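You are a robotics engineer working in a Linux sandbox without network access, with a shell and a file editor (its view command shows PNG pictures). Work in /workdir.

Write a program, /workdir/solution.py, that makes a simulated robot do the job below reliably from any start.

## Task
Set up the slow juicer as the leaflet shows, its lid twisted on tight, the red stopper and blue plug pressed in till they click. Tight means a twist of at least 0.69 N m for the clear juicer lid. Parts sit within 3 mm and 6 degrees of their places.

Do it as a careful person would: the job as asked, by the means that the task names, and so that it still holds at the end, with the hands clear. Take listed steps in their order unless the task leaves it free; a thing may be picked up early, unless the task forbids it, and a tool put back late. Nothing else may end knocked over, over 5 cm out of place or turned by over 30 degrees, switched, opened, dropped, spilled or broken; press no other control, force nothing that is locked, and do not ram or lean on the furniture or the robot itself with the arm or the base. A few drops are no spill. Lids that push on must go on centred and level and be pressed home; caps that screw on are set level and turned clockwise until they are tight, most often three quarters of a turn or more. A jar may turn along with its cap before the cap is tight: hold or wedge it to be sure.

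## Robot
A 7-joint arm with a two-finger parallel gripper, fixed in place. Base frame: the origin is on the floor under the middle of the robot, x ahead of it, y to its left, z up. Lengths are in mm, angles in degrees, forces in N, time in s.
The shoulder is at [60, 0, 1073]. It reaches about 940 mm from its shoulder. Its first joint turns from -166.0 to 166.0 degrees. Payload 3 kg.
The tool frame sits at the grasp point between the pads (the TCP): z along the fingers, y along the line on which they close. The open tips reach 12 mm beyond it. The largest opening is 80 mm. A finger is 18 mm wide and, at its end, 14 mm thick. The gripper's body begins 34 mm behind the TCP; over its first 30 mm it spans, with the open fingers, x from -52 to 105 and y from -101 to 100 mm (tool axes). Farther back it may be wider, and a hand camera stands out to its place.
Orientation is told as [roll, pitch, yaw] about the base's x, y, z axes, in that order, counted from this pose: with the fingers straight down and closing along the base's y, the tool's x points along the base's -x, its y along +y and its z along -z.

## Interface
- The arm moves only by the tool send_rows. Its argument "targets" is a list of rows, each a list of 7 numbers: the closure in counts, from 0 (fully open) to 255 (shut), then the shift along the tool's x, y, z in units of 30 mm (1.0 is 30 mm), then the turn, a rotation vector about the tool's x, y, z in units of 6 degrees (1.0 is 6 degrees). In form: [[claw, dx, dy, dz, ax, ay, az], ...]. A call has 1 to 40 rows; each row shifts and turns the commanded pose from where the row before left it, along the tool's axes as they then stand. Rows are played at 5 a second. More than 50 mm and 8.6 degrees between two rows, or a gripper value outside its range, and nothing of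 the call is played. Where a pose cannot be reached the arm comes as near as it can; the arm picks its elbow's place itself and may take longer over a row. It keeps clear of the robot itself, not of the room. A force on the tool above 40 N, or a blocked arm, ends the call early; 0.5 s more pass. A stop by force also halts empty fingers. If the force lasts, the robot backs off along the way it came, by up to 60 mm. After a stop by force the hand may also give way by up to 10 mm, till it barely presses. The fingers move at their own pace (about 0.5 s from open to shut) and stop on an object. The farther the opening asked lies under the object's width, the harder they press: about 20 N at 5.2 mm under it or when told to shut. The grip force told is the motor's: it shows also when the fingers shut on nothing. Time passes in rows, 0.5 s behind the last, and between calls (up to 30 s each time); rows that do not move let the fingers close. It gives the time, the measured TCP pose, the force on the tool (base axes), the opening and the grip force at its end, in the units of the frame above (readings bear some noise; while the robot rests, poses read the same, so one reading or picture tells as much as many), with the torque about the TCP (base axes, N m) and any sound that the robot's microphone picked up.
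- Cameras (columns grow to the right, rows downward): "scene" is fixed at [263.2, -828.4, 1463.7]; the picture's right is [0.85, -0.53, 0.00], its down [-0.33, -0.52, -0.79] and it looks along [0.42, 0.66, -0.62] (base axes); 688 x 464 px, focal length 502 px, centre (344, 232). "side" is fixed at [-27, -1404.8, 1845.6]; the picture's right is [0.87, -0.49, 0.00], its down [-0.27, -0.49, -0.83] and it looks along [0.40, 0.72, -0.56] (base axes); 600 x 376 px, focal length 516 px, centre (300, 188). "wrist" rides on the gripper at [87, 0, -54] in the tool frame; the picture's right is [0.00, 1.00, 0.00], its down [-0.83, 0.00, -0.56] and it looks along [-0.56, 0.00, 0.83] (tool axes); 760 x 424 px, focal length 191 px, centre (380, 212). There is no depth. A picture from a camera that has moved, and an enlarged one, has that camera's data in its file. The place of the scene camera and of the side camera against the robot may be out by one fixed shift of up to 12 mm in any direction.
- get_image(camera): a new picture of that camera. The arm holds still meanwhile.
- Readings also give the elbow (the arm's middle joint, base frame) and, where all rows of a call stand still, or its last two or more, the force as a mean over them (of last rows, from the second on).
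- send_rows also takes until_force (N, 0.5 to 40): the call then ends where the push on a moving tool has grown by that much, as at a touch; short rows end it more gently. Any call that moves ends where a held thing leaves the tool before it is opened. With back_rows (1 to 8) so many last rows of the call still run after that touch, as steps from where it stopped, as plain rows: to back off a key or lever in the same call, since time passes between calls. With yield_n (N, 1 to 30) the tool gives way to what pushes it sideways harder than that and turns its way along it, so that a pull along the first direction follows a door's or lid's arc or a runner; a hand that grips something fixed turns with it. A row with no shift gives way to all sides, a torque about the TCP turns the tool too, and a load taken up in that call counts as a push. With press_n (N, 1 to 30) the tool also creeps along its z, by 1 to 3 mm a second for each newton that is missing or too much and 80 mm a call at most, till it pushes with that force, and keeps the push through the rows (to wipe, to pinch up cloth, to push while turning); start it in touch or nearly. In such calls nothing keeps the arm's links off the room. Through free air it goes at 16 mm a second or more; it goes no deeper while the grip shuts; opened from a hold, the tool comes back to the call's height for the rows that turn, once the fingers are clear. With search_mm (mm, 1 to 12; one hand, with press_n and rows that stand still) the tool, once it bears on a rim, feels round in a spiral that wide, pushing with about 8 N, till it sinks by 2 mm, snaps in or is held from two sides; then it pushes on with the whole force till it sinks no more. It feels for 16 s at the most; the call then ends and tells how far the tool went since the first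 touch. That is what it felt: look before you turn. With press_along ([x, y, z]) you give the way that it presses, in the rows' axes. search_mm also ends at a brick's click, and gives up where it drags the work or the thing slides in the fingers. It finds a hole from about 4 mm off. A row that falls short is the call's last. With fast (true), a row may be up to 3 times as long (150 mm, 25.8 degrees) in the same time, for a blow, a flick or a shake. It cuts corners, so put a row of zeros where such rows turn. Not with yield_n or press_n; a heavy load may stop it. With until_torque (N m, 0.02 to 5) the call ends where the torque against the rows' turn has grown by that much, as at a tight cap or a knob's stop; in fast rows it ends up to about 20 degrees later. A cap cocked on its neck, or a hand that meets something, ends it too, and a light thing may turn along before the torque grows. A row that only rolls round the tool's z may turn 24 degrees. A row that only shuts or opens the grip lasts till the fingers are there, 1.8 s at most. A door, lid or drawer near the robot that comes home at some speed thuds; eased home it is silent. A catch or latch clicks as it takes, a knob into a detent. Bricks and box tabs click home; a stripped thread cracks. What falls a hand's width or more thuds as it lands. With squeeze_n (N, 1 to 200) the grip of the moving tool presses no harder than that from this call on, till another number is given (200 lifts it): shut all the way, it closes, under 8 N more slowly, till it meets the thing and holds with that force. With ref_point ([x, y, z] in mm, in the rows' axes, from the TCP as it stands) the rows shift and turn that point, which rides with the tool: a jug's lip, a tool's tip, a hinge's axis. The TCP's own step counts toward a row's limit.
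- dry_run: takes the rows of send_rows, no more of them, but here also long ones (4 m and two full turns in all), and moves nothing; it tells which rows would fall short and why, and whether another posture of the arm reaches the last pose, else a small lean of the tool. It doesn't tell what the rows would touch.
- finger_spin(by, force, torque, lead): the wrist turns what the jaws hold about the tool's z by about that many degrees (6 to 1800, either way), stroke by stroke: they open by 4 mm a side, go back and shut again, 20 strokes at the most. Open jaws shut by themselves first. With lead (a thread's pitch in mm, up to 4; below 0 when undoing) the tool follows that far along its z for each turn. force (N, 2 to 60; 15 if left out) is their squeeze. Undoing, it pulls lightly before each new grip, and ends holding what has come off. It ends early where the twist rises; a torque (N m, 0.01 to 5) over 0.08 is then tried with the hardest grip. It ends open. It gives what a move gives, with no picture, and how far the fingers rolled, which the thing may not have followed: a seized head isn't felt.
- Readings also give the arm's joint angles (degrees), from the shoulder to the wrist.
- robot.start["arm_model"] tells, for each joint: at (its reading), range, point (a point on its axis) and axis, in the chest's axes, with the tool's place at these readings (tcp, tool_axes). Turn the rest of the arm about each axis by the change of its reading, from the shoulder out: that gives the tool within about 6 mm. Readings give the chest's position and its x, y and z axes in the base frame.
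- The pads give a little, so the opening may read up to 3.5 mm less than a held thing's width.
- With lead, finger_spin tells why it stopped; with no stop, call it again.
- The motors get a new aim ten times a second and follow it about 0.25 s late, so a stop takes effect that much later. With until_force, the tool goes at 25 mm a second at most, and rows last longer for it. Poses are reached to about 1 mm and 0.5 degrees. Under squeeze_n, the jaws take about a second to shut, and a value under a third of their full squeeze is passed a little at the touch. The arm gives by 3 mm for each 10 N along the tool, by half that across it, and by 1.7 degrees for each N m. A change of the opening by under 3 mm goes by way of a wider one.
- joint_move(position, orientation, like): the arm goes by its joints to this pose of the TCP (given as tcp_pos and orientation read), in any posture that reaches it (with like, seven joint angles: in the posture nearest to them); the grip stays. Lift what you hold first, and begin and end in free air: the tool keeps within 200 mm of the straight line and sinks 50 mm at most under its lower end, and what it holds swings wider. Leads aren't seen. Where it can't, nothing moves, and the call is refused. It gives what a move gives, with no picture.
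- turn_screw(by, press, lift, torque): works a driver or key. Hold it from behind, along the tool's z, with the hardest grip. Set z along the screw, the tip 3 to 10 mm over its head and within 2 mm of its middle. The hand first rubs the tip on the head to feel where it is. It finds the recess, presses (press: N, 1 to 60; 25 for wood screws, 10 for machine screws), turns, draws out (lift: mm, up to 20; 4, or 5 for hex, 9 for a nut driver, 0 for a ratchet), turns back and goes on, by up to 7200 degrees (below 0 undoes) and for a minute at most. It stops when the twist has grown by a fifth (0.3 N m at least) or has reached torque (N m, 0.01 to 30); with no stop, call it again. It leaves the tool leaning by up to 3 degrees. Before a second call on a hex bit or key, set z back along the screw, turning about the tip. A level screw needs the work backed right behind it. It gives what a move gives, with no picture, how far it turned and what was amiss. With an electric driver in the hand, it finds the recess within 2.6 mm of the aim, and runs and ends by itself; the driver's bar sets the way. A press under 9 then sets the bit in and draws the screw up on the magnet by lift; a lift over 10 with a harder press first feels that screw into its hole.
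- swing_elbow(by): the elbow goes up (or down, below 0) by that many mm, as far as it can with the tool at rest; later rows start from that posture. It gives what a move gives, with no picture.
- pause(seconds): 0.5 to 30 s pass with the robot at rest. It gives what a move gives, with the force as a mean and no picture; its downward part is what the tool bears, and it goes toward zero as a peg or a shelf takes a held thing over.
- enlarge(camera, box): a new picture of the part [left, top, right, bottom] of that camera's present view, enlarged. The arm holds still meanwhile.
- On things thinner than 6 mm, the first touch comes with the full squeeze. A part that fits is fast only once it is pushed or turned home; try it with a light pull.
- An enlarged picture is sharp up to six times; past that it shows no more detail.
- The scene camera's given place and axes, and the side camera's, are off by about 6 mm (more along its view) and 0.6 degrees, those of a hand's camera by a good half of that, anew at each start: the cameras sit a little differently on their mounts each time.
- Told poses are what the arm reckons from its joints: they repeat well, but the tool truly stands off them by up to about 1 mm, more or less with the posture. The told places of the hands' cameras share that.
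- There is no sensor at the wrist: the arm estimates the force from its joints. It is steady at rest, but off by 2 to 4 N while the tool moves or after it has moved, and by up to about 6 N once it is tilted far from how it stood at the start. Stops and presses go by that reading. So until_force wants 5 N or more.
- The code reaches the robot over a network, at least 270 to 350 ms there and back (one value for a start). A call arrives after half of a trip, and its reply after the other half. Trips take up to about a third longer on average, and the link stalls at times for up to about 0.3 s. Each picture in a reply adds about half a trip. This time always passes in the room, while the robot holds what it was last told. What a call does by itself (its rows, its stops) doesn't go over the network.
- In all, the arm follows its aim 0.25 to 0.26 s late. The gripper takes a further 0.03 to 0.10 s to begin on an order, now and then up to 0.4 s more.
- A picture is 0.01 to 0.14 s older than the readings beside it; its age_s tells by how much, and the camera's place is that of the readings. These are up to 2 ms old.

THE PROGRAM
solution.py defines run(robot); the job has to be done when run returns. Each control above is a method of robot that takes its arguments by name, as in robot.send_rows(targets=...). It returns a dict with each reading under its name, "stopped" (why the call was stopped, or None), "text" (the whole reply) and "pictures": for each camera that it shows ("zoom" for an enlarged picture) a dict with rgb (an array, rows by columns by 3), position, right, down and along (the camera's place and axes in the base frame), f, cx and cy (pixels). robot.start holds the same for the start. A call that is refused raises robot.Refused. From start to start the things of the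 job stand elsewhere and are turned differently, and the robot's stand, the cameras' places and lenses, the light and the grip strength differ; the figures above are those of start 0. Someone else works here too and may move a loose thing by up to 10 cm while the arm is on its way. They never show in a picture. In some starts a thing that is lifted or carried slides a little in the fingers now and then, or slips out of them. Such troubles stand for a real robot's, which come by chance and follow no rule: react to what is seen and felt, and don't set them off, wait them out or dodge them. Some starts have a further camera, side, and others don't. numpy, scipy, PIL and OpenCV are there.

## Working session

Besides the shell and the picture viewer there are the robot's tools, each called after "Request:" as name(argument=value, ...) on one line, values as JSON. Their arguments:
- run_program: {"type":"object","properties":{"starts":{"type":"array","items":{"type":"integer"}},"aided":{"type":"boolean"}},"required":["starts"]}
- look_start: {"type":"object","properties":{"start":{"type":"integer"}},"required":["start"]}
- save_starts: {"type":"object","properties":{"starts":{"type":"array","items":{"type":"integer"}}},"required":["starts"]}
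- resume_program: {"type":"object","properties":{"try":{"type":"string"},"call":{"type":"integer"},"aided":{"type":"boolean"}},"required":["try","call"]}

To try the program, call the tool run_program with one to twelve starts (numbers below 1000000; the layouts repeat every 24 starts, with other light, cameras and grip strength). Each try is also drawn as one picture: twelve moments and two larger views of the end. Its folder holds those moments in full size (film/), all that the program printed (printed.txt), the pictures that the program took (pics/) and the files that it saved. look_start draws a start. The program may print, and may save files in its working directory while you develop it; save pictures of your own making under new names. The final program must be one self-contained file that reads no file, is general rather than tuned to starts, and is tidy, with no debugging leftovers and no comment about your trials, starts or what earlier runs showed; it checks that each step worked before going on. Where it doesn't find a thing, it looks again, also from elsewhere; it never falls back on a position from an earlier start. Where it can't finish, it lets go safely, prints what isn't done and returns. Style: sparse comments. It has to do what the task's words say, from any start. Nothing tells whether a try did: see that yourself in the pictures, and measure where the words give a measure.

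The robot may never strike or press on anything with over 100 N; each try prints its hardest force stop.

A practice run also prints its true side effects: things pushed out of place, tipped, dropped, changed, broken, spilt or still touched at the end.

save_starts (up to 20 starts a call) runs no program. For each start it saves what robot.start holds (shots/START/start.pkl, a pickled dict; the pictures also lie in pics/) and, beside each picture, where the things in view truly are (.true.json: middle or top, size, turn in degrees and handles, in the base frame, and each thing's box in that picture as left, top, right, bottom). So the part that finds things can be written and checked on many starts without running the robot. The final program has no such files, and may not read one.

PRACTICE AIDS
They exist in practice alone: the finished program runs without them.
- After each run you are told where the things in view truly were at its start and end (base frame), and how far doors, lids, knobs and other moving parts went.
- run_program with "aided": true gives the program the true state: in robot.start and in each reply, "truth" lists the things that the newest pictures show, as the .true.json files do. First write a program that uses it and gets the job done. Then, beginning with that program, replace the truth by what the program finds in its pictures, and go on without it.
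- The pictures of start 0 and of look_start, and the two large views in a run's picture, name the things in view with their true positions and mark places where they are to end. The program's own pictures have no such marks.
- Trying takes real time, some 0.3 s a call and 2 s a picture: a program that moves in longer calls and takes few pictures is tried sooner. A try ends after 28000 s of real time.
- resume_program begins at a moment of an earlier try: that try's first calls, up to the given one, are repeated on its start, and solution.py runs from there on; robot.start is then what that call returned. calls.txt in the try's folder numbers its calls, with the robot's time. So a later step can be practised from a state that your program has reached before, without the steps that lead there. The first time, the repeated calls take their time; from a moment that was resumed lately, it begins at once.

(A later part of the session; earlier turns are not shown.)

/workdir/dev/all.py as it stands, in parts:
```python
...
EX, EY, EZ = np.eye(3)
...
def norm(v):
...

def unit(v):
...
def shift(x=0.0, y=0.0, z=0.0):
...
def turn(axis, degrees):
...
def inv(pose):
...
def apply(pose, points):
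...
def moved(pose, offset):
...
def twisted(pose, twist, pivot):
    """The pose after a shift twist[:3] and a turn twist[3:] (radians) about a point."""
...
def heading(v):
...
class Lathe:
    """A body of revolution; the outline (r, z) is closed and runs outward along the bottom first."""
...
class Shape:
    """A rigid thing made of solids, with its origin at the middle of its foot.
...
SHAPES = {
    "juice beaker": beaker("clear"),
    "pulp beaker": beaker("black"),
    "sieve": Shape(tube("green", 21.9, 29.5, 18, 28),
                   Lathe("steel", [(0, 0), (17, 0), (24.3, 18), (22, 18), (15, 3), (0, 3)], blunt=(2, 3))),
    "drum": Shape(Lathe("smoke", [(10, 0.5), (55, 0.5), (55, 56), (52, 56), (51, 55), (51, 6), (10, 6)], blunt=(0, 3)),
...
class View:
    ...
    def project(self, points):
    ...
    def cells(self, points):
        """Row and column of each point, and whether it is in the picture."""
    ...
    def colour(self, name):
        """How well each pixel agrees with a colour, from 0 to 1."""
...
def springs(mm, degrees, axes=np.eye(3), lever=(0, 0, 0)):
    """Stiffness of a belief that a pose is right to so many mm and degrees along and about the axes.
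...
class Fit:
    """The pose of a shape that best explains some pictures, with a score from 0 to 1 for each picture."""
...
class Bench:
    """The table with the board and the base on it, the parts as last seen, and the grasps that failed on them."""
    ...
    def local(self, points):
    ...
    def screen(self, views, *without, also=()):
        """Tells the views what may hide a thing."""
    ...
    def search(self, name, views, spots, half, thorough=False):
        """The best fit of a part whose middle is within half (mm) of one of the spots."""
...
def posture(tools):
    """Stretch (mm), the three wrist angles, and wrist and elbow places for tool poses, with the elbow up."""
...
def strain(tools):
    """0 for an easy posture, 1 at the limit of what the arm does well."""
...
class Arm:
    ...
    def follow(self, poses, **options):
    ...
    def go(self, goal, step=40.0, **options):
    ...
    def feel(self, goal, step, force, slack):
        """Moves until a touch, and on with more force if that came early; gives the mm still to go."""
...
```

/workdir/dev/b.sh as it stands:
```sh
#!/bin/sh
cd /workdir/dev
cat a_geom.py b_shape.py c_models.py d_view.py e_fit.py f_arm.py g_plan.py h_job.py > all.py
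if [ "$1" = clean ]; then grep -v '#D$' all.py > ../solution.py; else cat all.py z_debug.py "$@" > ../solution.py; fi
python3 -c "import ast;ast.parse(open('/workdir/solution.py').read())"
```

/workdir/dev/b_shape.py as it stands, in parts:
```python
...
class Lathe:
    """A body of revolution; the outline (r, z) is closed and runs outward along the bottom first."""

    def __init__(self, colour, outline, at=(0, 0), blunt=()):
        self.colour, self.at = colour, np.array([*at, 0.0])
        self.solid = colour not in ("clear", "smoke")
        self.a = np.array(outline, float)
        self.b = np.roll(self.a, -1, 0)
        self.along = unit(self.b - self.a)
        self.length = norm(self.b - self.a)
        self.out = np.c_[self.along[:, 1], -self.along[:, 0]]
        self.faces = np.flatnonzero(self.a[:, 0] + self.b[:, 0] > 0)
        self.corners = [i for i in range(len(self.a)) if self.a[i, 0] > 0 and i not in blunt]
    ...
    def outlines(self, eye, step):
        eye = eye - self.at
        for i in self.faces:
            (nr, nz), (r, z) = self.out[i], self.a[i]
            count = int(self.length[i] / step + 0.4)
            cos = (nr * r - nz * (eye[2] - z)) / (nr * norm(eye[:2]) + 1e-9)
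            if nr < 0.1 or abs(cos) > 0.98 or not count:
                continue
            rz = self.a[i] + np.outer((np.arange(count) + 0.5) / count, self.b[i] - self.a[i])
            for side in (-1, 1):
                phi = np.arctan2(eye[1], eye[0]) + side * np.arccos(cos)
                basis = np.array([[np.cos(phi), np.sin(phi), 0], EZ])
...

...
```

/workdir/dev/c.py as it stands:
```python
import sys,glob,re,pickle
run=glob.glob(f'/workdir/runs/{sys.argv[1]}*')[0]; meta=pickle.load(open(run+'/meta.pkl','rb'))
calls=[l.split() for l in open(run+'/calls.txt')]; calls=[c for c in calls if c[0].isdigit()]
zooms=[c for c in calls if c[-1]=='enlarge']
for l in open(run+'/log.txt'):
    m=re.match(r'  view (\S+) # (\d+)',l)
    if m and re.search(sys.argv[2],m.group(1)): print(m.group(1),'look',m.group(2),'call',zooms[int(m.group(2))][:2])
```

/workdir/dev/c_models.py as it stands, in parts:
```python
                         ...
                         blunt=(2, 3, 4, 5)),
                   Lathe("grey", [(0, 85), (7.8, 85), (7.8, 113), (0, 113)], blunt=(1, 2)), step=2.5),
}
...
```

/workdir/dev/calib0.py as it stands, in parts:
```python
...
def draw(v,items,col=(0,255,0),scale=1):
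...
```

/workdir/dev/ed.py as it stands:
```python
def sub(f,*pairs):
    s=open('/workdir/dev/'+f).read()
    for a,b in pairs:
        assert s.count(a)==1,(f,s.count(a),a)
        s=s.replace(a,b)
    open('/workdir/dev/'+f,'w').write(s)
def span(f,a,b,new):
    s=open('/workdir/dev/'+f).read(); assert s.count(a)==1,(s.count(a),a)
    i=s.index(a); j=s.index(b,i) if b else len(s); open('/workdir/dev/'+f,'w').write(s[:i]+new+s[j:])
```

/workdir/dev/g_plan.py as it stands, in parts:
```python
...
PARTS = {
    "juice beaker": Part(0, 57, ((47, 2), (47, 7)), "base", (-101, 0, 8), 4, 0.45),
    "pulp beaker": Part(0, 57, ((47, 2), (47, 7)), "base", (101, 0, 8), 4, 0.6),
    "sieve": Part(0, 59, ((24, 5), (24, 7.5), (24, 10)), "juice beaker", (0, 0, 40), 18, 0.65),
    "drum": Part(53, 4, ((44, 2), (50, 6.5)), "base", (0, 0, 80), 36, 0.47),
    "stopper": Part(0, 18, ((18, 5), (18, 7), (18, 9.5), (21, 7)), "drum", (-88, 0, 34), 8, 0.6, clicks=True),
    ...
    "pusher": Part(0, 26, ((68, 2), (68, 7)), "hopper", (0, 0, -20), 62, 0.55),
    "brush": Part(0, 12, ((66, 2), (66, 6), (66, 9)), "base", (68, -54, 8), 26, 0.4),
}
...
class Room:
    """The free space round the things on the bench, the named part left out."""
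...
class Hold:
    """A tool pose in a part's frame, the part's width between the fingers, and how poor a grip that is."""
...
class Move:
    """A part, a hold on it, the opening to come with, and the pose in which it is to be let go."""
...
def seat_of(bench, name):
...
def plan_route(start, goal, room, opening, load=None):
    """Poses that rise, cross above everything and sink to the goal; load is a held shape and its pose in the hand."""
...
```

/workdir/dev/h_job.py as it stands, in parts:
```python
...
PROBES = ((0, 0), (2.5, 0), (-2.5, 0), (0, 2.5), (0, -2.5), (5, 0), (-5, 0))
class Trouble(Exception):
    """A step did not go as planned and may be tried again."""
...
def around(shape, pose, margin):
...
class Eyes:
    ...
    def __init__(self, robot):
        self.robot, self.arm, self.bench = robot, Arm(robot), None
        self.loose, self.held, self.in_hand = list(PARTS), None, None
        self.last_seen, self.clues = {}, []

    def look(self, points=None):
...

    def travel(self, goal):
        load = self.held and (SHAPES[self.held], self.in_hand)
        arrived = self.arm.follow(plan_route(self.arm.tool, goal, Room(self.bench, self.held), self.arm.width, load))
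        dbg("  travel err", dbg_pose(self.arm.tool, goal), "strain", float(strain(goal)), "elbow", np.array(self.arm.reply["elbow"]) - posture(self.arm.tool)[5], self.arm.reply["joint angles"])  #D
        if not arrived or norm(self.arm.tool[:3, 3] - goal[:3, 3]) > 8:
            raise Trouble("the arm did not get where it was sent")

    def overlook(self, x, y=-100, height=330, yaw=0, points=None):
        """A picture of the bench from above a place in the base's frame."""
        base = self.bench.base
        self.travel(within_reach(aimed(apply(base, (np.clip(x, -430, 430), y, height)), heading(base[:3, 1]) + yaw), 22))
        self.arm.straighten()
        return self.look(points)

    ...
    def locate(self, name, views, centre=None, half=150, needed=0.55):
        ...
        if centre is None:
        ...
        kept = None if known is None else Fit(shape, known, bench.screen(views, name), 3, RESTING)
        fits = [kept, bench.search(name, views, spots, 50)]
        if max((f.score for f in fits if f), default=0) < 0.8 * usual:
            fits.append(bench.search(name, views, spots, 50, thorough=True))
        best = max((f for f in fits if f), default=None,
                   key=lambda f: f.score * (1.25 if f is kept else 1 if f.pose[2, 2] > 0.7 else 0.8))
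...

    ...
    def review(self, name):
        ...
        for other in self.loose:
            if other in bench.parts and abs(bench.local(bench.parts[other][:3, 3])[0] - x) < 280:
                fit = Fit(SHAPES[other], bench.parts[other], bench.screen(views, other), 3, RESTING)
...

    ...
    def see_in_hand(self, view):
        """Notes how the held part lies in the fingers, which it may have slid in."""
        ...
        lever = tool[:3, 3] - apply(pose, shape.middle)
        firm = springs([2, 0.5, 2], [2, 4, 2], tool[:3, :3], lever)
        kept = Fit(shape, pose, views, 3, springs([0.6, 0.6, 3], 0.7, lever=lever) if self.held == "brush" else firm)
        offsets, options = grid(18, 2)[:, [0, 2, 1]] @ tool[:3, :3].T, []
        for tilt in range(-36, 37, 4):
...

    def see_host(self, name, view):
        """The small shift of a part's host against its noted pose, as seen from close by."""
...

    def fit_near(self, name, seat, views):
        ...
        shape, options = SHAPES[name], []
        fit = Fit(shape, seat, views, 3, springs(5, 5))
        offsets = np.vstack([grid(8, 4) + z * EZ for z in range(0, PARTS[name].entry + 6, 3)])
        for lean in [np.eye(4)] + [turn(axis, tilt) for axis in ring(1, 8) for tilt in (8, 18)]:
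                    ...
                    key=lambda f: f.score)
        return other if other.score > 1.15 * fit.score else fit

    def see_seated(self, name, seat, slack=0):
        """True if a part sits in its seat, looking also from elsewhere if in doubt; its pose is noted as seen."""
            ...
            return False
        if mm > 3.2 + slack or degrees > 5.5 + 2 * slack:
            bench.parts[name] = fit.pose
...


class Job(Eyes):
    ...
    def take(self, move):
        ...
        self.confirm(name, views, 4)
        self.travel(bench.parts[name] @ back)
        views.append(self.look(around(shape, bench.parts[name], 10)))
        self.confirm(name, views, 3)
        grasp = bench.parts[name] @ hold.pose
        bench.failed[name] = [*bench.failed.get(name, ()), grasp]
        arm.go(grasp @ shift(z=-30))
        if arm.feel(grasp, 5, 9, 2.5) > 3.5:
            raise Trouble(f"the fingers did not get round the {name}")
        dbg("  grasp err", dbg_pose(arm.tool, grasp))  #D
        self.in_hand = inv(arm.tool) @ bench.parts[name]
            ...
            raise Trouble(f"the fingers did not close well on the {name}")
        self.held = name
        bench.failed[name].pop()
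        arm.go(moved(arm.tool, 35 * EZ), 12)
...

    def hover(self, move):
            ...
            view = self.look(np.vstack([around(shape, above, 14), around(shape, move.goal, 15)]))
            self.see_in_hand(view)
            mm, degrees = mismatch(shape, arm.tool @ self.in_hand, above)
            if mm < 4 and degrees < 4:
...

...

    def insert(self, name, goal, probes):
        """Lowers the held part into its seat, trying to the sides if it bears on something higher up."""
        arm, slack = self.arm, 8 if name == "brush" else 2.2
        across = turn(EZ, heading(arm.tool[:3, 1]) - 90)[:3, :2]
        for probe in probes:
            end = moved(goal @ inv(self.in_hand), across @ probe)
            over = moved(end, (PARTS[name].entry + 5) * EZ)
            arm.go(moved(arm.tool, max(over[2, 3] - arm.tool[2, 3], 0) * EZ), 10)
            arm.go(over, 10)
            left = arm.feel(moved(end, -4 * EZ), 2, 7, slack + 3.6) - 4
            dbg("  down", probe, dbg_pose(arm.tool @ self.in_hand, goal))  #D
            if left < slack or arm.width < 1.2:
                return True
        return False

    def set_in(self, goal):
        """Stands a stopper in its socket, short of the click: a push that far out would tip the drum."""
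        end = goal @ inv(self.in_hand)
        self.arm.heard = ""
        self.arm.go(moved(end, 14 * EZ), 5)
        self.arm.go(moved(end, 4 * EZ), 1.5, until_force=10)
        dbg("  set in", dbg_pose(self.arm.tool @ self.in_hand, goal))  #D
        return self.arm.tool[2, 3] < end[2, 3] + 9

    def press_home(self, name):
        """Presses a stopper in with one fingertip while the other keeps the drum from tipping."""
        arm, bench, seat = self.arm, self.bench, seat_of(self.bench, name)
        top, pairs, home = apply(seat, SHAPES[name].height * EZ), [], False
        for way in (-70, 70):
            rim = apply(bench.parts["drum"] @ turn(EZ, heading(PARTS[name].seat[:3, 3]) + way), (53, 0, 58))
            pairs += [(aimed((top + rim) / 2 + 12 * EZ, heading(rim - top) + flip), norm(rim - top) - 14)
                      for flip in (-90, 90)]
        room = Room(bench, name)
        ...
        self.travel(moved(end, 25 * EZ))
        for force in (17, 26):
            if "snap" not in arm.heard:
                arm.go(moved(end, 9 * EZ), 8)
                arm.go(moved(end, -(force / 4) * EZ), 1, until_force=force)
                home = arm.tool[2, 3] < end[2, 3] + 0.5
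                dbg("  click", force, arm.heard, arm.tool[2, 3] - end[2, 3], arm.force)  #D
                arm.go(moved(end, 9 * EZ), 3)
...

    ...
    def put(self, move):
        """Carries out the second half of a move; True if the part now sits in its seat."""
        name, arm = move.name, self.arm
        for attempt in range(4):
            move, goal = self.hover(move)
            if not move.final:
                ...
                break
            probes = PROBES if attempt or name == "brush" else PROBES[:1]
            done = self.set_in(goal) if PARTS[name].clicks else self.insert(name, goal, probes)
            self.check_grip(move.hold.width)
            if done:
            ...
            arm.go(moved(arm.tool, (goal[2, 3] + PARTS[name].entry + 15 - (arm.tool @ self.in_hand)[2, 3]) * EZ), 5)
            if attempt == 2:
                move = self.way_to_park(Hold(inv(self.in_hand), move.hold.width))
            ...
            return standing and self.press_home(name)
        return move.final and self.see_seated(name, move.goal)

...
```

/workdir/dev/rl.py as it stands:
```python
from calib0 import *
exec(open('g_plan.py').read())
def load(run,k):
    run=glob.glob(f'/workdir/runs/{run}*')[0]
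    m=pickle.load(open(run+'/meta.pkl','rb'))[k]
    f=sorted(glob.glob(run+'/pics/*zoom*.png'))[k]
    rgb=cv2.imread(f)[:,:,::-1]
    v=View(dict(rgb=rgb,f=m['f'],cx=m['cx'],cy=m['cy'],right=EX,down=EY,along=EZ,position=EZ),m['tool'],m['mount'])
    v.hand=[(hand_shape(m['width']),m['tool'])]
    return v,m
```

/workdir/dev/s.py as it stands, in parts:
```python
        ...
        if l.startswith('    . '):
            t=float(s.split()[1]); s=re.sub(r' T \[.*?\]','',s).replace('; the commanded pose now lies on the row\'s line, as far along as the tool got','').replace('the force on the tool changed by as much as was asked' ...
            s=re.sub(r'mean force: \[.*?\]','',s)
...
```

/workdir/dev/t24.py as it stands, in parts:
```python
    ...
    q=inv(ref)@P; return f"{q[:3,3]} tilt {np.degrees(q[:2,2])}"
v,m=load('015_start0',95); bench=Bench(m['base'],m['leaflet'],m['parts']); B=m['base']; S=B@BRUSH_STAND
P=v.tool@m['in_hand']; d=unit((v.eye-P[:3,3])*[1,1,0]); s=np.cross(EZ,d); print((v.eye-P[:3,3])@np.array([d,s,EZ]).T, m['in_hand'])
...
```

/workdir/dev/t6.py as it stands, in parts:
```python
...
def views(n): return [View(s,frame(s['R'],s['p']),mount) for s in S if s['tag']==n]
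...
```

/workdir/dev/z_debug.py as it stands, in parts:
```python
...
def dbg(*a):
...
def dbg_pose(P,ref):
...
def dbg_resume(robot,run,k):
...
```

```bash
cd /workdir && python3 dev/s.py 018_start4 -v 245 335 -r | cut -c1-200 | head -50
```

```text
. 245.1 p [522.5, 428.0, 921.9] F [-1.2, 0.7, 1.5] w 71.6 0.0 |
. 249.0 p [521.3, 429.4, 911.8] F [-1.2, 1.1, 8.5] w 72.2 0.4 | heard: snap
click 17 snap -0.2 [-1.2 1.1 8.5]
. 250.7 p [523.2, 427.3, 917.2] F [-0.7, -1.0, 0.9] w 71.6 0.1 |
. 252.2 p [522.1, 428.3, 952.7] F [-0.2, 0.4, 1.1] w 71.6 0.1 |
seated drum 0.97 [1.] d=[ 0.3 -0.5 0.9] tilt=0.3 yaw=-0.3
view v027_drum_seated # 36
. 255.6 p [560.9, 213.9, 1090.7] F [0.6, 0.4, 1.1] w 71.6 0.0 |
travel err d=[ 0. -1.5 1.3] tilt=0.5 yaw=-0.3 strain 0.0 elbow [-2.5 4.6 0.2] [-14.2, -1.6, 36.9, 117.1, 1.7, 64.3, -23.6]
. 258.2 p [453.1, 321.9, 1090.8] F [0.3, 0.1, 0.5] w 71.6 0.2 |
travel err d=[-0.6 1.1 1.2] tilt=0.4 yaw=0.5 strain 0.0 elbow [-27.5 35.3 -3.2] [-10.2, -11.2, 47.2, 124.1, 8.7, 64.0, -12.2]
locate brush [0.22, 0.24, 0.38] d=[105.3 -64.1 0.9] tilt=19.0 yaw=-135.0
view v028_review # 37
MOVE plug True 2.46 10.0 42 t 258.2
. 263.9 p [481.3, 127.4, 912.0] F [-0.5, 1.4, 2.3] w 41.9 0.1 |
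travel err d=[-1.7 -0.7 -0.3] tilt=0.2 yaw=-0.2 strain 0.0 elbow [ 2. -6.2 0.3] [-18.8, 1.9, 35.4, 141.2, -1.0, 47.2, 2.1]
confirm plug [1.4] [1.] d=[ 0.9 -0.7 -0.2] tilt=0.2 yaw=-0.0
view v029_plug # 39
. 266.1 p [480.6, 127.8, 843.0] F [1.0, 1.4, 6.2] w 41.9 0.0 | stops so far: 1, the hardest at 40 N / stopped in row 3: the force on the tool passed its limit at 40 N (the readings are from after the 
travel err d=[-0.1 1.1 -9. ] tilt=0.7 yaw=0.1 strain 0.22 elbow [ 13.3 -44.7 -3.3] [-20.5, 13.8, 35.5, 141.8, -12.0, 37.7, 10.1]
TROUBLE the arm did not get where it was sent t 266.1
. 268.3 p [486.0, 129.1, 877.1] F [-0.2, 0.6, 0.4] w 41.9 0.1 | stops so far: 1, the hardest at 40 N
. 271.3 p [560.8, 214.5, 1092.7] F [-0.6, 1.0, 1.7] w 41.9 0.0 | stops so far: 1, the hardest at 40 N
travel err d=[-0.4 -0.1 -0.7] tilt=0.0 yaw=-0.2 strain 0.0 elbow [-1.6 5.6 -0.1] [-15.3, -1.8, 38.1, 116.9, 1.3, 64.5, -23.1]
MOVE plug True 2.46 10.0 42 t 271.3
. 275.9 p [477.8, 126.2, 911.5] F [1.4, 1.4, 2.8] w 41.9 0.1 | stops so far: 1, the hardest at 40 N
travel err d=[1.4 0.3 0.8] tilt=0.1 yaw=0.3 strain 0.0 elbow [ 1.6 -4.4 -0.5] [-21.6, 1.3, 38.3, 142.0, -0.6, 46.8, 2.3]
confirm plug [1.3] [1.] d=[-1. 0.2 -0. ] tilt=0.1 yaw=0.0
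view v030_plug # 41
. 278.1 p [479.6, 127.5, 843.2] F [-0.9, 1.0, 3.5] w 41.9 0.0 | stops so far: 2, the hardest at 40 N / stopped in row 3: the force on the tool passed its limit at 40 N (the readings are from after the
travel err d=[ 0.8 0.1 -9. ] tilt=0.5 yaw=0.3 strain 0.22 elbow [ 12.3 -42.6 -2.8] [-19.6, 13.4, 34.8, 142.1, -11.9, 37.4, 10.3]
TROUBLE the arm did not get where it was sent t 278.1
. 280.4 p [485.1, 129.5, 877.4] F [-1.1, 0.5, 0.9] w 41.9 0.1 | stops so far: 2, the hardest at 40 N
. 283.4 p [561.4, 215.3, 1092.0] F [-1.2, 0.5, 0.2] w 41.9 0.2 | stops so far: 2, the hardest at 40 N
travel err d=[-1.3 -0.9 0. ] tilt=0.3 yaw=-0.2 strain 0.0 elbow [-2.3 3.8 0.7] [-14.3, -1.4, 37.2, 116.7, 1.1, 64.7, -22.9]
MOVE plug True 2.46 10.0 42 t 283.4
. 287.9 p [478.1, 126.9, 911.7] F [-0.3, 1.2, 0.9] w 41.9 0.2 | stops so far: 2, the hardest at 40 N
travel err d=[ 0.7 -0.1 0.4] tilt=0.2 yaw=0.3 strain 0.0 elbow [ 1.5 -4.4 -0.7] [-21.0, 1.4, 37.7, 141.9, -0.6, 46.8, 2.3]
confirm plug [1.3] [1.] d=[-0.1 0. 0. ] tilt=0.0 yaw=0.0
view v031_plug # 43
. 290.2 p [479.7, 128.0, 843.2] F [-0.2, -0.4, 2.8] w 41.9 0.0 | stops so far: 3, the hardest at 40 N / stopped in row 3: the force on the tool passed its limit at 40 N (the readings are from after th
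travel err d=[ 0.5 0.5 -9. ] tilt=0.4 yaw=-0.3 strain 0.22 elbow [ 11.7 -42.9 -3.4] [-19.0, 13.5, 34.4, 141.8, -11.9, 37.9, 9.9]
TROUBLE the arm did not get where it was sent t 290.2
. 292.4 p [485.3, 129.8, 877.6] F [-0.2, 1.3, 0.8] w 41.9 0.1 | stops so far: 3, the hardest at 40 N
. 295.4 p [560.1, 214.8, 1092.3] F [-0.4, 0.6, 0.6] w 41.9 0.1 | stops so far: 3, the hardest at 40 N
travel err d=[-0.1 -0.4 -0.3] tilt=0.3 yaw=-0.1 strain 0.0 elbow [-2.1 4.1 0.3] [-13.9, -1.6, 36.8, 116.9, 1.1, 64.7, -22.8]
MOVE plug True 2.47 10.0 42 t 295.4
. 300.4 p [478.4, 127.6, 911.0] F [-0.6, 0.3, 0.6] w 41.9 0.0 | stops so far: 3, the hardest at 40 N
travel err d=[0.1 0.4 1. ] tilt=0.2 yaw=0.1 strain 0.0 elbow [ 1.4 -4.8 -0.2] [-20.3, 1.6, 37.0, 141.7, -0.6, 46.9, 2.2]
confirm plug [1.4] [1.] d=[-0.1 -0.4 -0. ] tilt=0.0 yaw=0.0
```

```bash
cd /workdir && awk '/MOVE brush/{n++} n==1' runs/018_start4/log.txt | grep -v "travel err" | sed 's/ T \[[^]]*\]//; s/; the commanded pose now.*//; s/the force on the tool changed by as much as was asked/force/; s/stops so far.* N//' | cut -c1-170 | head -50; python3 dev/c.py 018_start4 'brush' | head -8;  python3 dev/c.py 018_start1 'auger_hover' | head -1
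```

```text
MOVE brush True 7.2 45.0 30 t 922.3
    . 930.0 p [510.0, 187.4, 912.3] F [-0.7, 1.2, 1.4] w 30.1 0.1 | 
  confirm brush [1.2] [0.8] d=[-1.3  0.1 -0.2] tilt=0.3 yaw=0.0
  view v079_brush # 106
    . 932.1 p [509.4, 190.3, 866.3] F [-0.8, 0.4, 1.5] w 30.1 0.1 | 
  confirm brush [1.2 1.2] [0.8 0.8] d=[-1.4 -0.3  0.1] tilt=0.0 yaw=0.0
  view v080_brush # 107
    . 933.8 p [499.2, 196.3, 856.1] F [-0.1, 0.5, 1.7] w 30.1 0.2 | 
    . 936.1 p [481.9, 209.2, 833.7] F [0.4, 1.7, 1.3] w 30.1 0.1 | 
  grasp err d=[ 0.6 -0.3  0.4] tilt=0.2 yaw=0.3
    . 937.3 p [481.8, 209.3, 833.7] F [0.4, 1.8, 1.2] w 11.2 27.3 | mean force: [0.36, 1.74, 1.17] / 
    . 938.9 p [481.0, 209.6, 868.4] F [1.1, 1.2, 1.2] w 11.2 27.6 | 
    . 943.5 p [554.6, 279.9, 883.2] F [-1.0, 0.2, 1.0] w 11.2 27.0 | 
  in hand 0.27 0.37 [0.9] tool [-5.3 -0.6 16.8] d=[-15.4  -2.1  -8.1] tilt=7.9 yaw=-0.1 SLID
    . 948.4 p [552.6, 276.2, 893.6] F [-0.9, -1.1, 1.8] w 11.2 27.5 | 
  in hand 0.31 0.3 [0.9] tool [-0.1 -0.1 -0.2] d=[0.  0.1 0.2] tilt=0.0 yaw=-0.0 
  host 0.25 [0.7] d=[-0.1 -0.   0. ] tilt=0.0 yaw=-0.0
  view v081_brush_hover # 109
    . 950.8 p [552.4, 276.0, 893.5] F [-0.5, -1.1, 1.4] w 11.2 26.9 | mean force: [-0.62, -1.03, 1.47] / 
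    . 952.0 p [553.9, 276.6, 883.0] F [-0.2, -0.2, 1.7] w 11.2 27.0 | 
    . 956.4 p [553.4, 276.0, 848.5] F [-0.8, 0.2, 0.3] w 11.2 27.0 | 
  down (0, 0) d=[ 0.3  0.2 -3.4] tilt=0.1 yaw=-0.0
    . 957.7 p [553.5, 276.1, 848.8] F [-0.6, 0.0, 0.1] w 20.1 0.1 | mean force: [-0.64, 0.02, 0.11] / 
    . 959.4 p [556.1, 248.6, 884.2] F [1.0, 0.4, 0.9] w 20.1 0.0 | 
  seated brush 0.34 [0.9] d=[1.4 5.1 2.7] tilt=3.3 yaw=-0.1
  view v082_brush_seated # 110
    . 964.1 p [549.4, 225.3, 1091.3] F [-0.3, 1.1, -0.1] w 20.1 0.0 | 
  seated again brush [0.6 1.1] d=[23.1  4.3  5.2] tilt=23.5 yaw=-0.5
  view v083_brush_again # 111
    . 967.0 p [532.7, 240.8, 1092.1] F [-0.2, 0.2, 1.0] w 20.1 0.1 | 
    check brush 1.09 1.0
v079_brush look 106 call ['425', '930.3']
v080_brush look 107 call ['427', '932.5']
v081_brush_hover look 109 call ['435', '948.8']
v082_brush_seated look 110 call ['441', '959.7']
v083_brush_again look 111 call ['443', '964.5']
v084_brush look 113 call ['447', '974.3']
v086_brush look 128 call ['478', '1046.2']
v048_auger_hover look 62 call ['220', '468.4']
```

```bash
cd /workdir/dev && cat > t25.py <<'E'
from rl import *
sh=SHAPES['brush']; ims=[]
for k in (107,108,109,110,111,113):
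    v,m=load('018_start4',k); P=v.tool@m['in_hand'] if m['held'] else m['parts']['brush']
    ims.append(draw(v,[(sh,P)]))
cv2.imwrite('../pics/a.png',np.vstack([np.hstack(ims[i:i+2]) for i in (0,2,4)]))
E
python3 t25.py
```

```text
(no output)
```

View /workdir/pics/a.png

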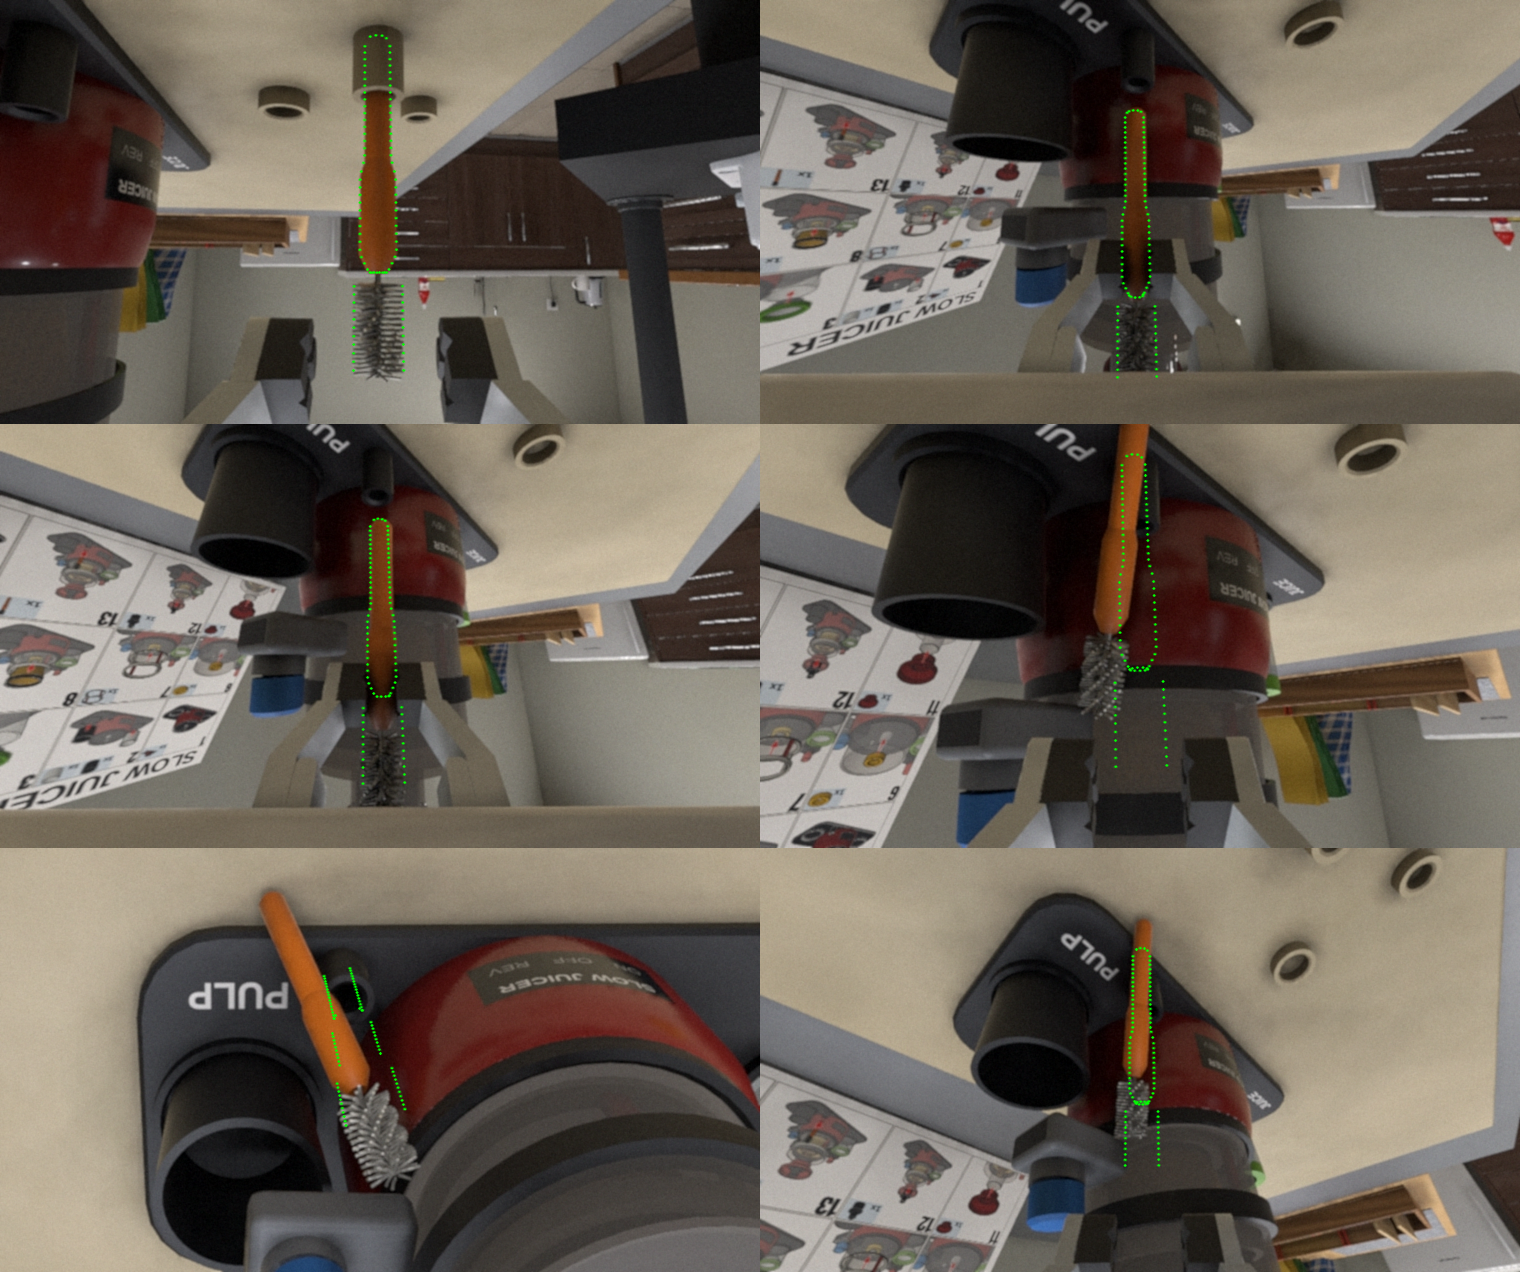

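```bash
cd /workdir/dev && python3 c.py 018_start2 brush_hover; cat > t26.py <<'E'
from rl import *
import sys
class Bare(Lathe):
    def outlines(self,e,s): return ()
def mk(step):
    return Shape(Lathe("orange", [(0, 0), (3.6, 0), (4.5, 1), (4.5, 44), (6, 50), (6, 76), (3, 82), (0, 82)],blunt=(2, 3, 4, 5)),Bare(None, [(0, 85), (7.8, 85), (7.8, 113), (0, 113)], blunt=(1, 2)), step=step)
sh=mk(2); ims=[]
for run,k in (('018_start4',108),('015_start0',95),('018_start2',int(sys.argv[1]))):
    v,m=load(run,k); bench=Bench(m['base'],m['leaflet'],m['parts']); bench.screen([v],'brush'); P=v.tool@m['in_hand']
    print(run)
    for th in (-12,-8,-4,0,4,8,12):
        row=[]
        for s in (-12,-9,-6,-4,-2,0,2,4,6,9,12):
            Q=v.tool@turn(EY,th)@m['in_hand']@shift(z=s)
            f=Fit(sh,Q,[v],1.5,springs(.2,.2)); row.append(f.score)
        print(th,np.array(row))
    c=v.project(v.tool[:3,3])[0].astype(int)
    im=v.rgb[:,c[0]-60:c[0]+60,::-1]; ims+= [np.uint8(255*(im/255.)**.6), np.uint8(v.colour('orange')[:,c[0]-60:c[0]+60,None].repeat(3,2)*255), draw(v,[(sh,P)])[:,c[0]-60:c[0]+60]]
cv2.imwrite('../pics/a.png',cv2.resize(np.hstack(ims),None,fx=1.7,fy=1.7,interpolation=cv2.INTER_CUBIC))
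E
python3 t26.py $(python3 c.py 018_start2 brush_hover | cut -d' ' -f3)
```

```text
v068_brush_hover look 89 call ['321', '688.5']
018_start4
-12 [0.35 0.33 0.33 0.34 0.32 0.32 0.33 0.3  0.29 0.24 0.21]
-8 [0.32 0.33 0.36 0.35 0.36 0.37 0.38 0.32 0.33 0.29 0.25]
-4 [0.31 0.31 0.3  0.35 0.36 0.35 0.36 0.33 0.3  0.28 0.25]
0 [0.27 0.28 0.27 0.28 0.34 0.33 0.36 0.37 0.32 0.27 0.25]
4 [0.26 0.31 0.29 0.3  0.29 0.33 0.41 0.38 0.33 0.26 0.23]
8 [0.3  0.31 0.35 0.36 0.35 0.39 0.44 0.48 0.41 0.33 0.3 ]
12 [0.27 0.31 0.31 0.36 0.38 0.39 0.42 0.5  0.43 0.37 0.32]
015_start0
-12 [0.29 0.28 0.29 0.33 0.32 0.29 0.27 0.19 0.25 0.18 0.18]
-8 [0.28 0.35 0.31 0.36 0.36 0.3  0.28 0.24 0.22 0.2  0.19]
-4 [0.31 0.35 0.45 0.47 0.43 0.4  0.36 0.33 0.28 0.23 0.21]
0 [0.33 0.38 0.39 0.51 0.56 0.45 0.42 0.37 0.33 0.29 0.24]
4 [0.32 0.34 0.4  0.43 0.49 0.53 0.43 0.4  0.36 0.36 0.28]
8 [0.26 0.31 0.37 0.38 0.46 0.44 0.47 0.38 0.37 0.35 0.29]
12 [0.2  0.24 0.28 0.32 0.4  0.38 0.4  0.36 0.34 0.33 0.27]
018_start2
-12 [0.28 0.27 0.24 0.29 0.29 0.28 0.24 0.24 0.25 0.19 0.2 ]
-8 [0.31 0.39 0.35 0.38 0.4  0.36 0.39 0.36 0.32 0.3  0.2 ]
-4 [0.29 0.3  0.39 0.36 0.36 0.39 0.43 0.39 0.23 0.25 0.22]
0 [0.28 0.31 0.31 0.35 0.4  0.38 0.39 0.36 0.33 0.28 0.23]
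4 [0.28 0.35 0.4  0.4  0.45 0.46 0.51 0.43 0.36 0.31 0.28]
8 [0.3  0.34 0.39 0.43 0.44 0.44 0.49 0.48 0.42 0.38 0.33]
12 [0.26 0.31 0.34 0.4  0.41 0.43 0.44 0.45 0.42 0.39 0.34]
```

View /workdir/pics/a.png

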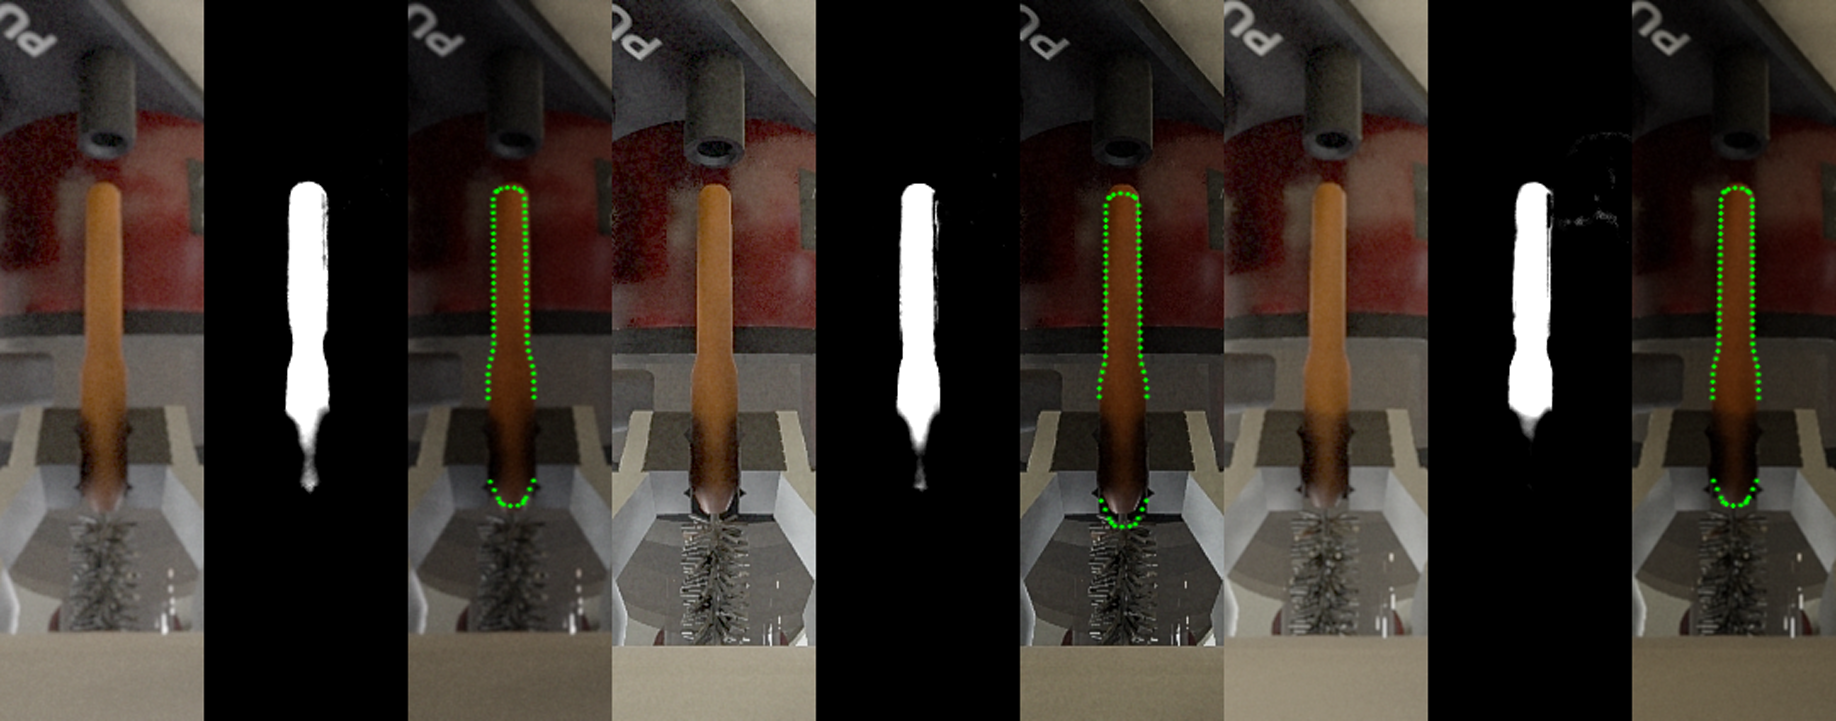

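```bash
cd /workdir/dev && python3 - <<'E'
from ed import *
sub('c_models.py',('Lathe("grey", [(0, 85), (7.8, 85), (7.8, 113), (0, 113)], blunt=(1, 2)), step=2.5)','Lathe(None, [(0, 85), (7.8, 85), (7.8, 113), (0, 113)], blunt=(1, 2)), step=2)'))
sub('b_shape.py',('            if nr < 0.1 or abs(cos) > 0.98 or not count:','            if nr < 0.1 or abs(cos) > 0.98 or not count or not self.colour:'),
('''    """A body of revolution; the outline (r, z) is closed and runs outward along the bottom first."""''',
'''    """A body of revolution; the outline (r, z) is closed and runs outward along the bottom first.

    Blunt corners show no edge, and a body without a colour only takes up room.
    """'''))
sub('g_plan.py',('"base", (68, -54, 8), 26, 0.4)','"base", (68, -54, 8), 26, 0.45)'))
span('h_job.py','    def travel(','    def overlook(','''    def travel(self, goal):
        load = self.held and (SHAPES[self.held], self.in_hand)
        arrived = self.arm.follow(plan_route(self.arm.tool, goal, Room(self.bench, self.held), self.arm.width, load))
        dbg("  travel err", dbg_pose(self.arm.tool, goal), "strain", float(strain(goal)), "elbow", np.array(self.arm.reply["elbow"]) - posture(self.arm.tool)[5], self.arm.reply["joint angles"])  #D
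        if not arrived or norm(self.arm.tool[:3, 3] - goal[:3, 3]) > 8:
            raise Trouble("the arm did not get where it was sent")

    def approach(self, goal, slack=2.5):
        """Goes slowly to a pose among the parts."""
        if self.arm.feel(goal, 5, 9, slack) > slack + 1:
            raise Trouble("the hand met something on its way")

''')
sub('h_job.py',
('''        fits = [kept, bench.search(name, views, spots, 50)]
        if max((f.score for f in fits if f), default=0) < 0.8 * usual:
            fits.append(bench.search(name, views, spots, 50, thorough=True))
''','''        fits = [kept]
        if kept is None or kept.score < 0.55 * usual:
            fits.append(bench.search(name, views, spots, 50))
            if max((f.score for f in fits if f), default=0) < 0.8 * usual:
                fits.append(bench.search(name, views, spots, 50, thorough=True))
'''),
('''            if other in bench.parts and abs(bench.local(bench.parts[other][:3, 3])[0] - x) < 280:''',
 '''            if other != "brush" and other in bench.parts and abs(bench.local(bench.parts[other][:3, 3])[0] - x) < 280:'''),
('''        firm = springs([2, 0.5, 2], [2, 4, 2], tool[:3, :3], lever)
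        kept = Fit(shape, pose, views, 3, springs([0.6, 0.6, 3], 0.7, lever=lever) if self.held == "brush" else firm)
''','''        kept = Fit(shape, pose, views, 3, springs([2, 0.5, 2], [2, 4, 2], tool[:3, :3], lever))
'''),
('''    def see_host(''','''    def see_brush_tip(self, view):
        """Notes how the brush has slid along itself or, once a touch has told that, swung in the fingers."""
        tool = self.arm.tool
        front = 3.6 * unit(apply(inv(tool @ self.in_hand), view.eye) * [1, 1, 0])
        heights = np.arange(-7.75, 8, 0.5)

        def worth(in_hand):
            rows, columns, _ = view.cells(apply(tool @ in_hand, front + heights[:, None] * EZ))
            return view.colour("orange")[rows, columns] @ np.sign(heights) / len(heights)
        steps = sorted(np.arange(-25, 25, 0.25), key=abs)
        best = max((turn(EY, s) @ self.in_hand if self.touched else self.in_hand @ shift(z=s) for s in steps), key=worth)
        dbg("  tip", self.touched, worth(best), dbg_pose(best, self.in_hand))  #D
        if worth(best) > 0.3:
            self.in_hand = best

    def brush_beside_socket(self):
        """True if the brush's handle shows in front of its socket."""
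        seat = seat_of(self.bench, "brush")
        view = self.look(around(SHAPES["brush"], seat, 10))
        rows, columns, _ = view.cells(apply(seat, np.arange(6, 18)[:, None] * EZ))
        dbg("  beside", view.colour("orange")[rows, columns].mean())  #D
        return view.colour("orange")[rows, columns].mean() > 0.5

    def see_host('''),
('self.loose, self.held, self.in_hand = list(PARTS), None, None','self.loose, self.held, self.in_hand, self.touched = list(PARTS), None, None, False'),
('''            self.see_in_hand(view)
''','''            (self.see_brush_tip if name == "brush" else self.see_in_hand)(view)
'''),
('''        fit = Fit(shape, seat, views, 3, springs(5, 5))
        offsets''','''        fit = Fit(shape, seat, views, 3, springs(0.7, 5, lever=-shape.middle) if name == "brush" else springs(5, 5))
        offsets'''),
('''        return other if other.score > 1.15 * fit.score else fit
''','''        return other if other.score > (1.6 if name == "brush" else 1.15) * fit.score else fit
'''),
('''        self.travel(bench.parts[name] @ back)
        views.append''','''        bench.failed[name] = [*bench.failed.get(name, ()), bench.parts[name] @ hold.pose]
        self.approach(bench.parts[name] @ back, 6)
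        views.append'''),
('''        bench.failed[name] = [*bench.failed.get(name, ()), grasp]
        arm.go(grasp @ shift(z=-30))
        if arm.feel(grasp, 5, 9, 2.5) > 3.5:
            raise Trouble(f"the fingers did not get round the {name}")
''','''        arm.go(grasp @ shift(z=-35))
        self.approach(grasp)
'''),
('''        self.held = name
''','''        self.held, self.touched = name, False
'''),
('''            if arm.feel(grasp, 5, 9, 2.5) > 3.5:
                raise Trouble("the fingers did not get round the lid's chute")
''','''            self.approach(grasp)
'''),
('''                arm.go(moved(end, -(force / 4) * EZ), 1, until_force=force)
                home = arm.tool[2, 3] < end[2, 3] + 0.5
''','''                arm.go(moved(end, -force * EZ), 1, until_force=force)
                home = arm.tool[2, 3] < end[2, 3] + 0.3
'''),('for force in (17, 26):','for force in (17, 24, 30):'),
('''            probes = PROBES if attempt or name == "brush" else PROBES[:1]
            done = self.set_in(goal) if PARTS[name].clicks else self.insert(name, goal, probes)
''','''            done = self.set_in(goal) if PARTS[name].clicks else self.insert(name, goal, PROBES[:1 + 2 * attempt])
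'''),
('''        for attempt in range(4):
            move, goal''','''        for attempt in range(5):
            move, goal'''),('            if attempt == 2:','            if attempt == 3:'),
('''        return move.final and self.see_seated(name, move.goal)''','''        return move.final and self.see_seated(name, move.goal, slack=2 * (name == "brush"))'''),
('if mm > 3.2 + slack or degrees > 5.5 + 2 * slack:','if mm > 3.2 + slack or degrees > 5.5 + 6 * (slack > 2):'),
)
span('h_job.py','    def insert(','    def set_in(','''    def insert(self, name, goal, probes):
        """Lowers the held part into its seat, trying to the sides if it bears on something higher up."""
        arm, entry, slack = self.arm, PARTS[name].entry, 12 if name == "brush" else 2.2
        across = turn(EZ, heading(arm.tool[:3, 1]) - 90)[:3, :2]
        for probe in probes:
            end = moved(goal @ inv(self.in_hand), across @ probe)
            over = moved(end, (entry + 5) * EZ)
            arm.go(moved(arm.tool, max(over[2, 3] - arm.tool[2, 3], 0) * EZ), 10)
            arm.go(over, 10)
            left = arm.feel(moved(end, -slack * 2 * EZ), 2, 7, 3 * slack) - 2 * slack
            dbg("  down", probe, dbg_pose(arm.tool @ self.in_hand, goal))  #D
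            if name == "auger" and slack < left < 20:
                left = self.wiggle_down(end)
            if name == "brush" and (left > slack or self.brush_beside_socket()):
                self.in_hand, self.touched = self.in_hand @ shift(z=(entry if left > slack else -2) - left), True
            elif left < slack or arm.width < 1.2:
                return True
        return False

    def wiggle_down(self, end):
        """Turns the auger to and fro under a light push until its bore takes the shaft; gives the mm still to go."""
        arm = self.arm
        for degrees in (36, -72):
            axis = (arm.tool @ self.in_hand)[:3, 3]
            turns = [twisted(arm.tool, np.r_[0, 0, 0, np.radians(a) * EZ], axis) for a in np.linspace(0, degrees, 19)[1:]]
            arm.follow(turns, press_n=7, press_along=[float(v) for v in -arm.tool[2, :3]], until_torque=0.25)
            dbg("  wiggle", degrees, arm.tool[2, 3] - end[2, 3])  #D
            if arm.tool[2, 3] < end[2, 3] + 12:
                return arm.feel(moved(arm.tool, (end[2, 3] - 4 - arm.tool[2, 3]) * EZ), 2, 7, 6) - 4
        return arm.tool[2, 3] - end[2, 3]

''')
E
cat > x1.py <<'E'
def run(robot):
    job=dbg_resume(robot,'018_start1',62); arm=job.arm
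    goal=seat_of(job.bench,'auger'); P=arm.tool@job.in_hand
    goal=goal@turn(EZ,heading((inv(goal)@P)[:3,0]))
    dbg(job.put(Move(0,'auger',Hold(inv(job.in_hand),24),42,goal,True)))
E
./b.sh x1.py
```

```text
(no output)
```

Request:
resume_program(try="018_start1", call=220)

```text
start 1: the program ran to its end; ended at 492 s after 11 calls; force stops 0; side effects: none; picture: runs/019_start1/film.png
truly, at the start (base frame, mm): clear juice beaker middle [134.0, 365.0, 787.0], turned -120.0 degrees; black pulp beaker middle [523.0, 165.0, 779.0], turned -134.0 degrees; green froth sieve middle [373.0, 302.0, 776.0], turned 166.0 degrees; clear juicing drum middle [91.0, 863.0, 790.0], turned -64.0 degrees; yellow shaft seal middle [112.0, 474.0, 768.0], turned 102.0 degrees; white wiper frame middle [-144.0, 752.0, 794.0], turned 39.0 degrees; gold strainer basket middle [-4.0, 644.0, 800.0], turned -45.0 degrees; brown auger middle [257.0, 284.0, 805.0], turned 153.0 degrees; red hopper middle [555.0, 299.0, 783.0], turned 172.0 degrees; black pusher middle [395.0, 205.0, 801.0], turned -152.0 degrees; orange cleaning brush middle [197.0, 423.0, 818.0], turned -45.0 degrees; clear juicer lid middle [443.0, 445.0, 810.0], turned -45.0 degrees; red spout stopper middle [383.0, 595.0, 774.0], turned 120.0 degrees; blue pulp plug middle [311.0, 673.0, 774.0], turned -47.0 degrees
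truly, at the end (base frame, mm): clear juice beaker middle [189.0, 657.0, 799.0], turned -52.0 degrees; black pulp beaker middle [333.0, 514.0, 799.0], turned -175.0 degrees; green froth sieve middle [189.0, 657.0, 824.0], turned -74.0 degrees; clear juicing drum middle [260.0, 586.0, 870.0], turned -45.0 degrees; yellow shaft seal middle [261.0, 586.0, 854.0], turned 121.0 degrees; white wiper frame middle [260.0, 585.0, 880.0], turned -46.0 degrees; gold strainer basket middle [261.0, 585.0, 886.0], turned 56.0 degrees; brown auger middle [260.0, 585.0, 903.0], turned 140.0 degrees; red hopper middle [555.0, 299.0, 783.0], turned 172.0 degrees; black pusher middle [395.0, 205.0, 801.0], turned -152.0 degrees; orange cleaning brush middle [197.0, 423.0, 818.0], turned -45.0 degrees; clear juicer lid middle [443.0, 446.0, 810.0], turned -45.0 degrees; red spout stopper middle [198.0, 647.0, 888.0], turned 40.0 degrees; blue pulp plug middle [322.0, 525.0, 889.0], turned -108.0 degrees; juicer motor base middle [260.0, 586.0, 820.0], turned -45.0 degrees; beige prep board middle [218.0, 543.0, 767.0], turned -45.0 degrees
```

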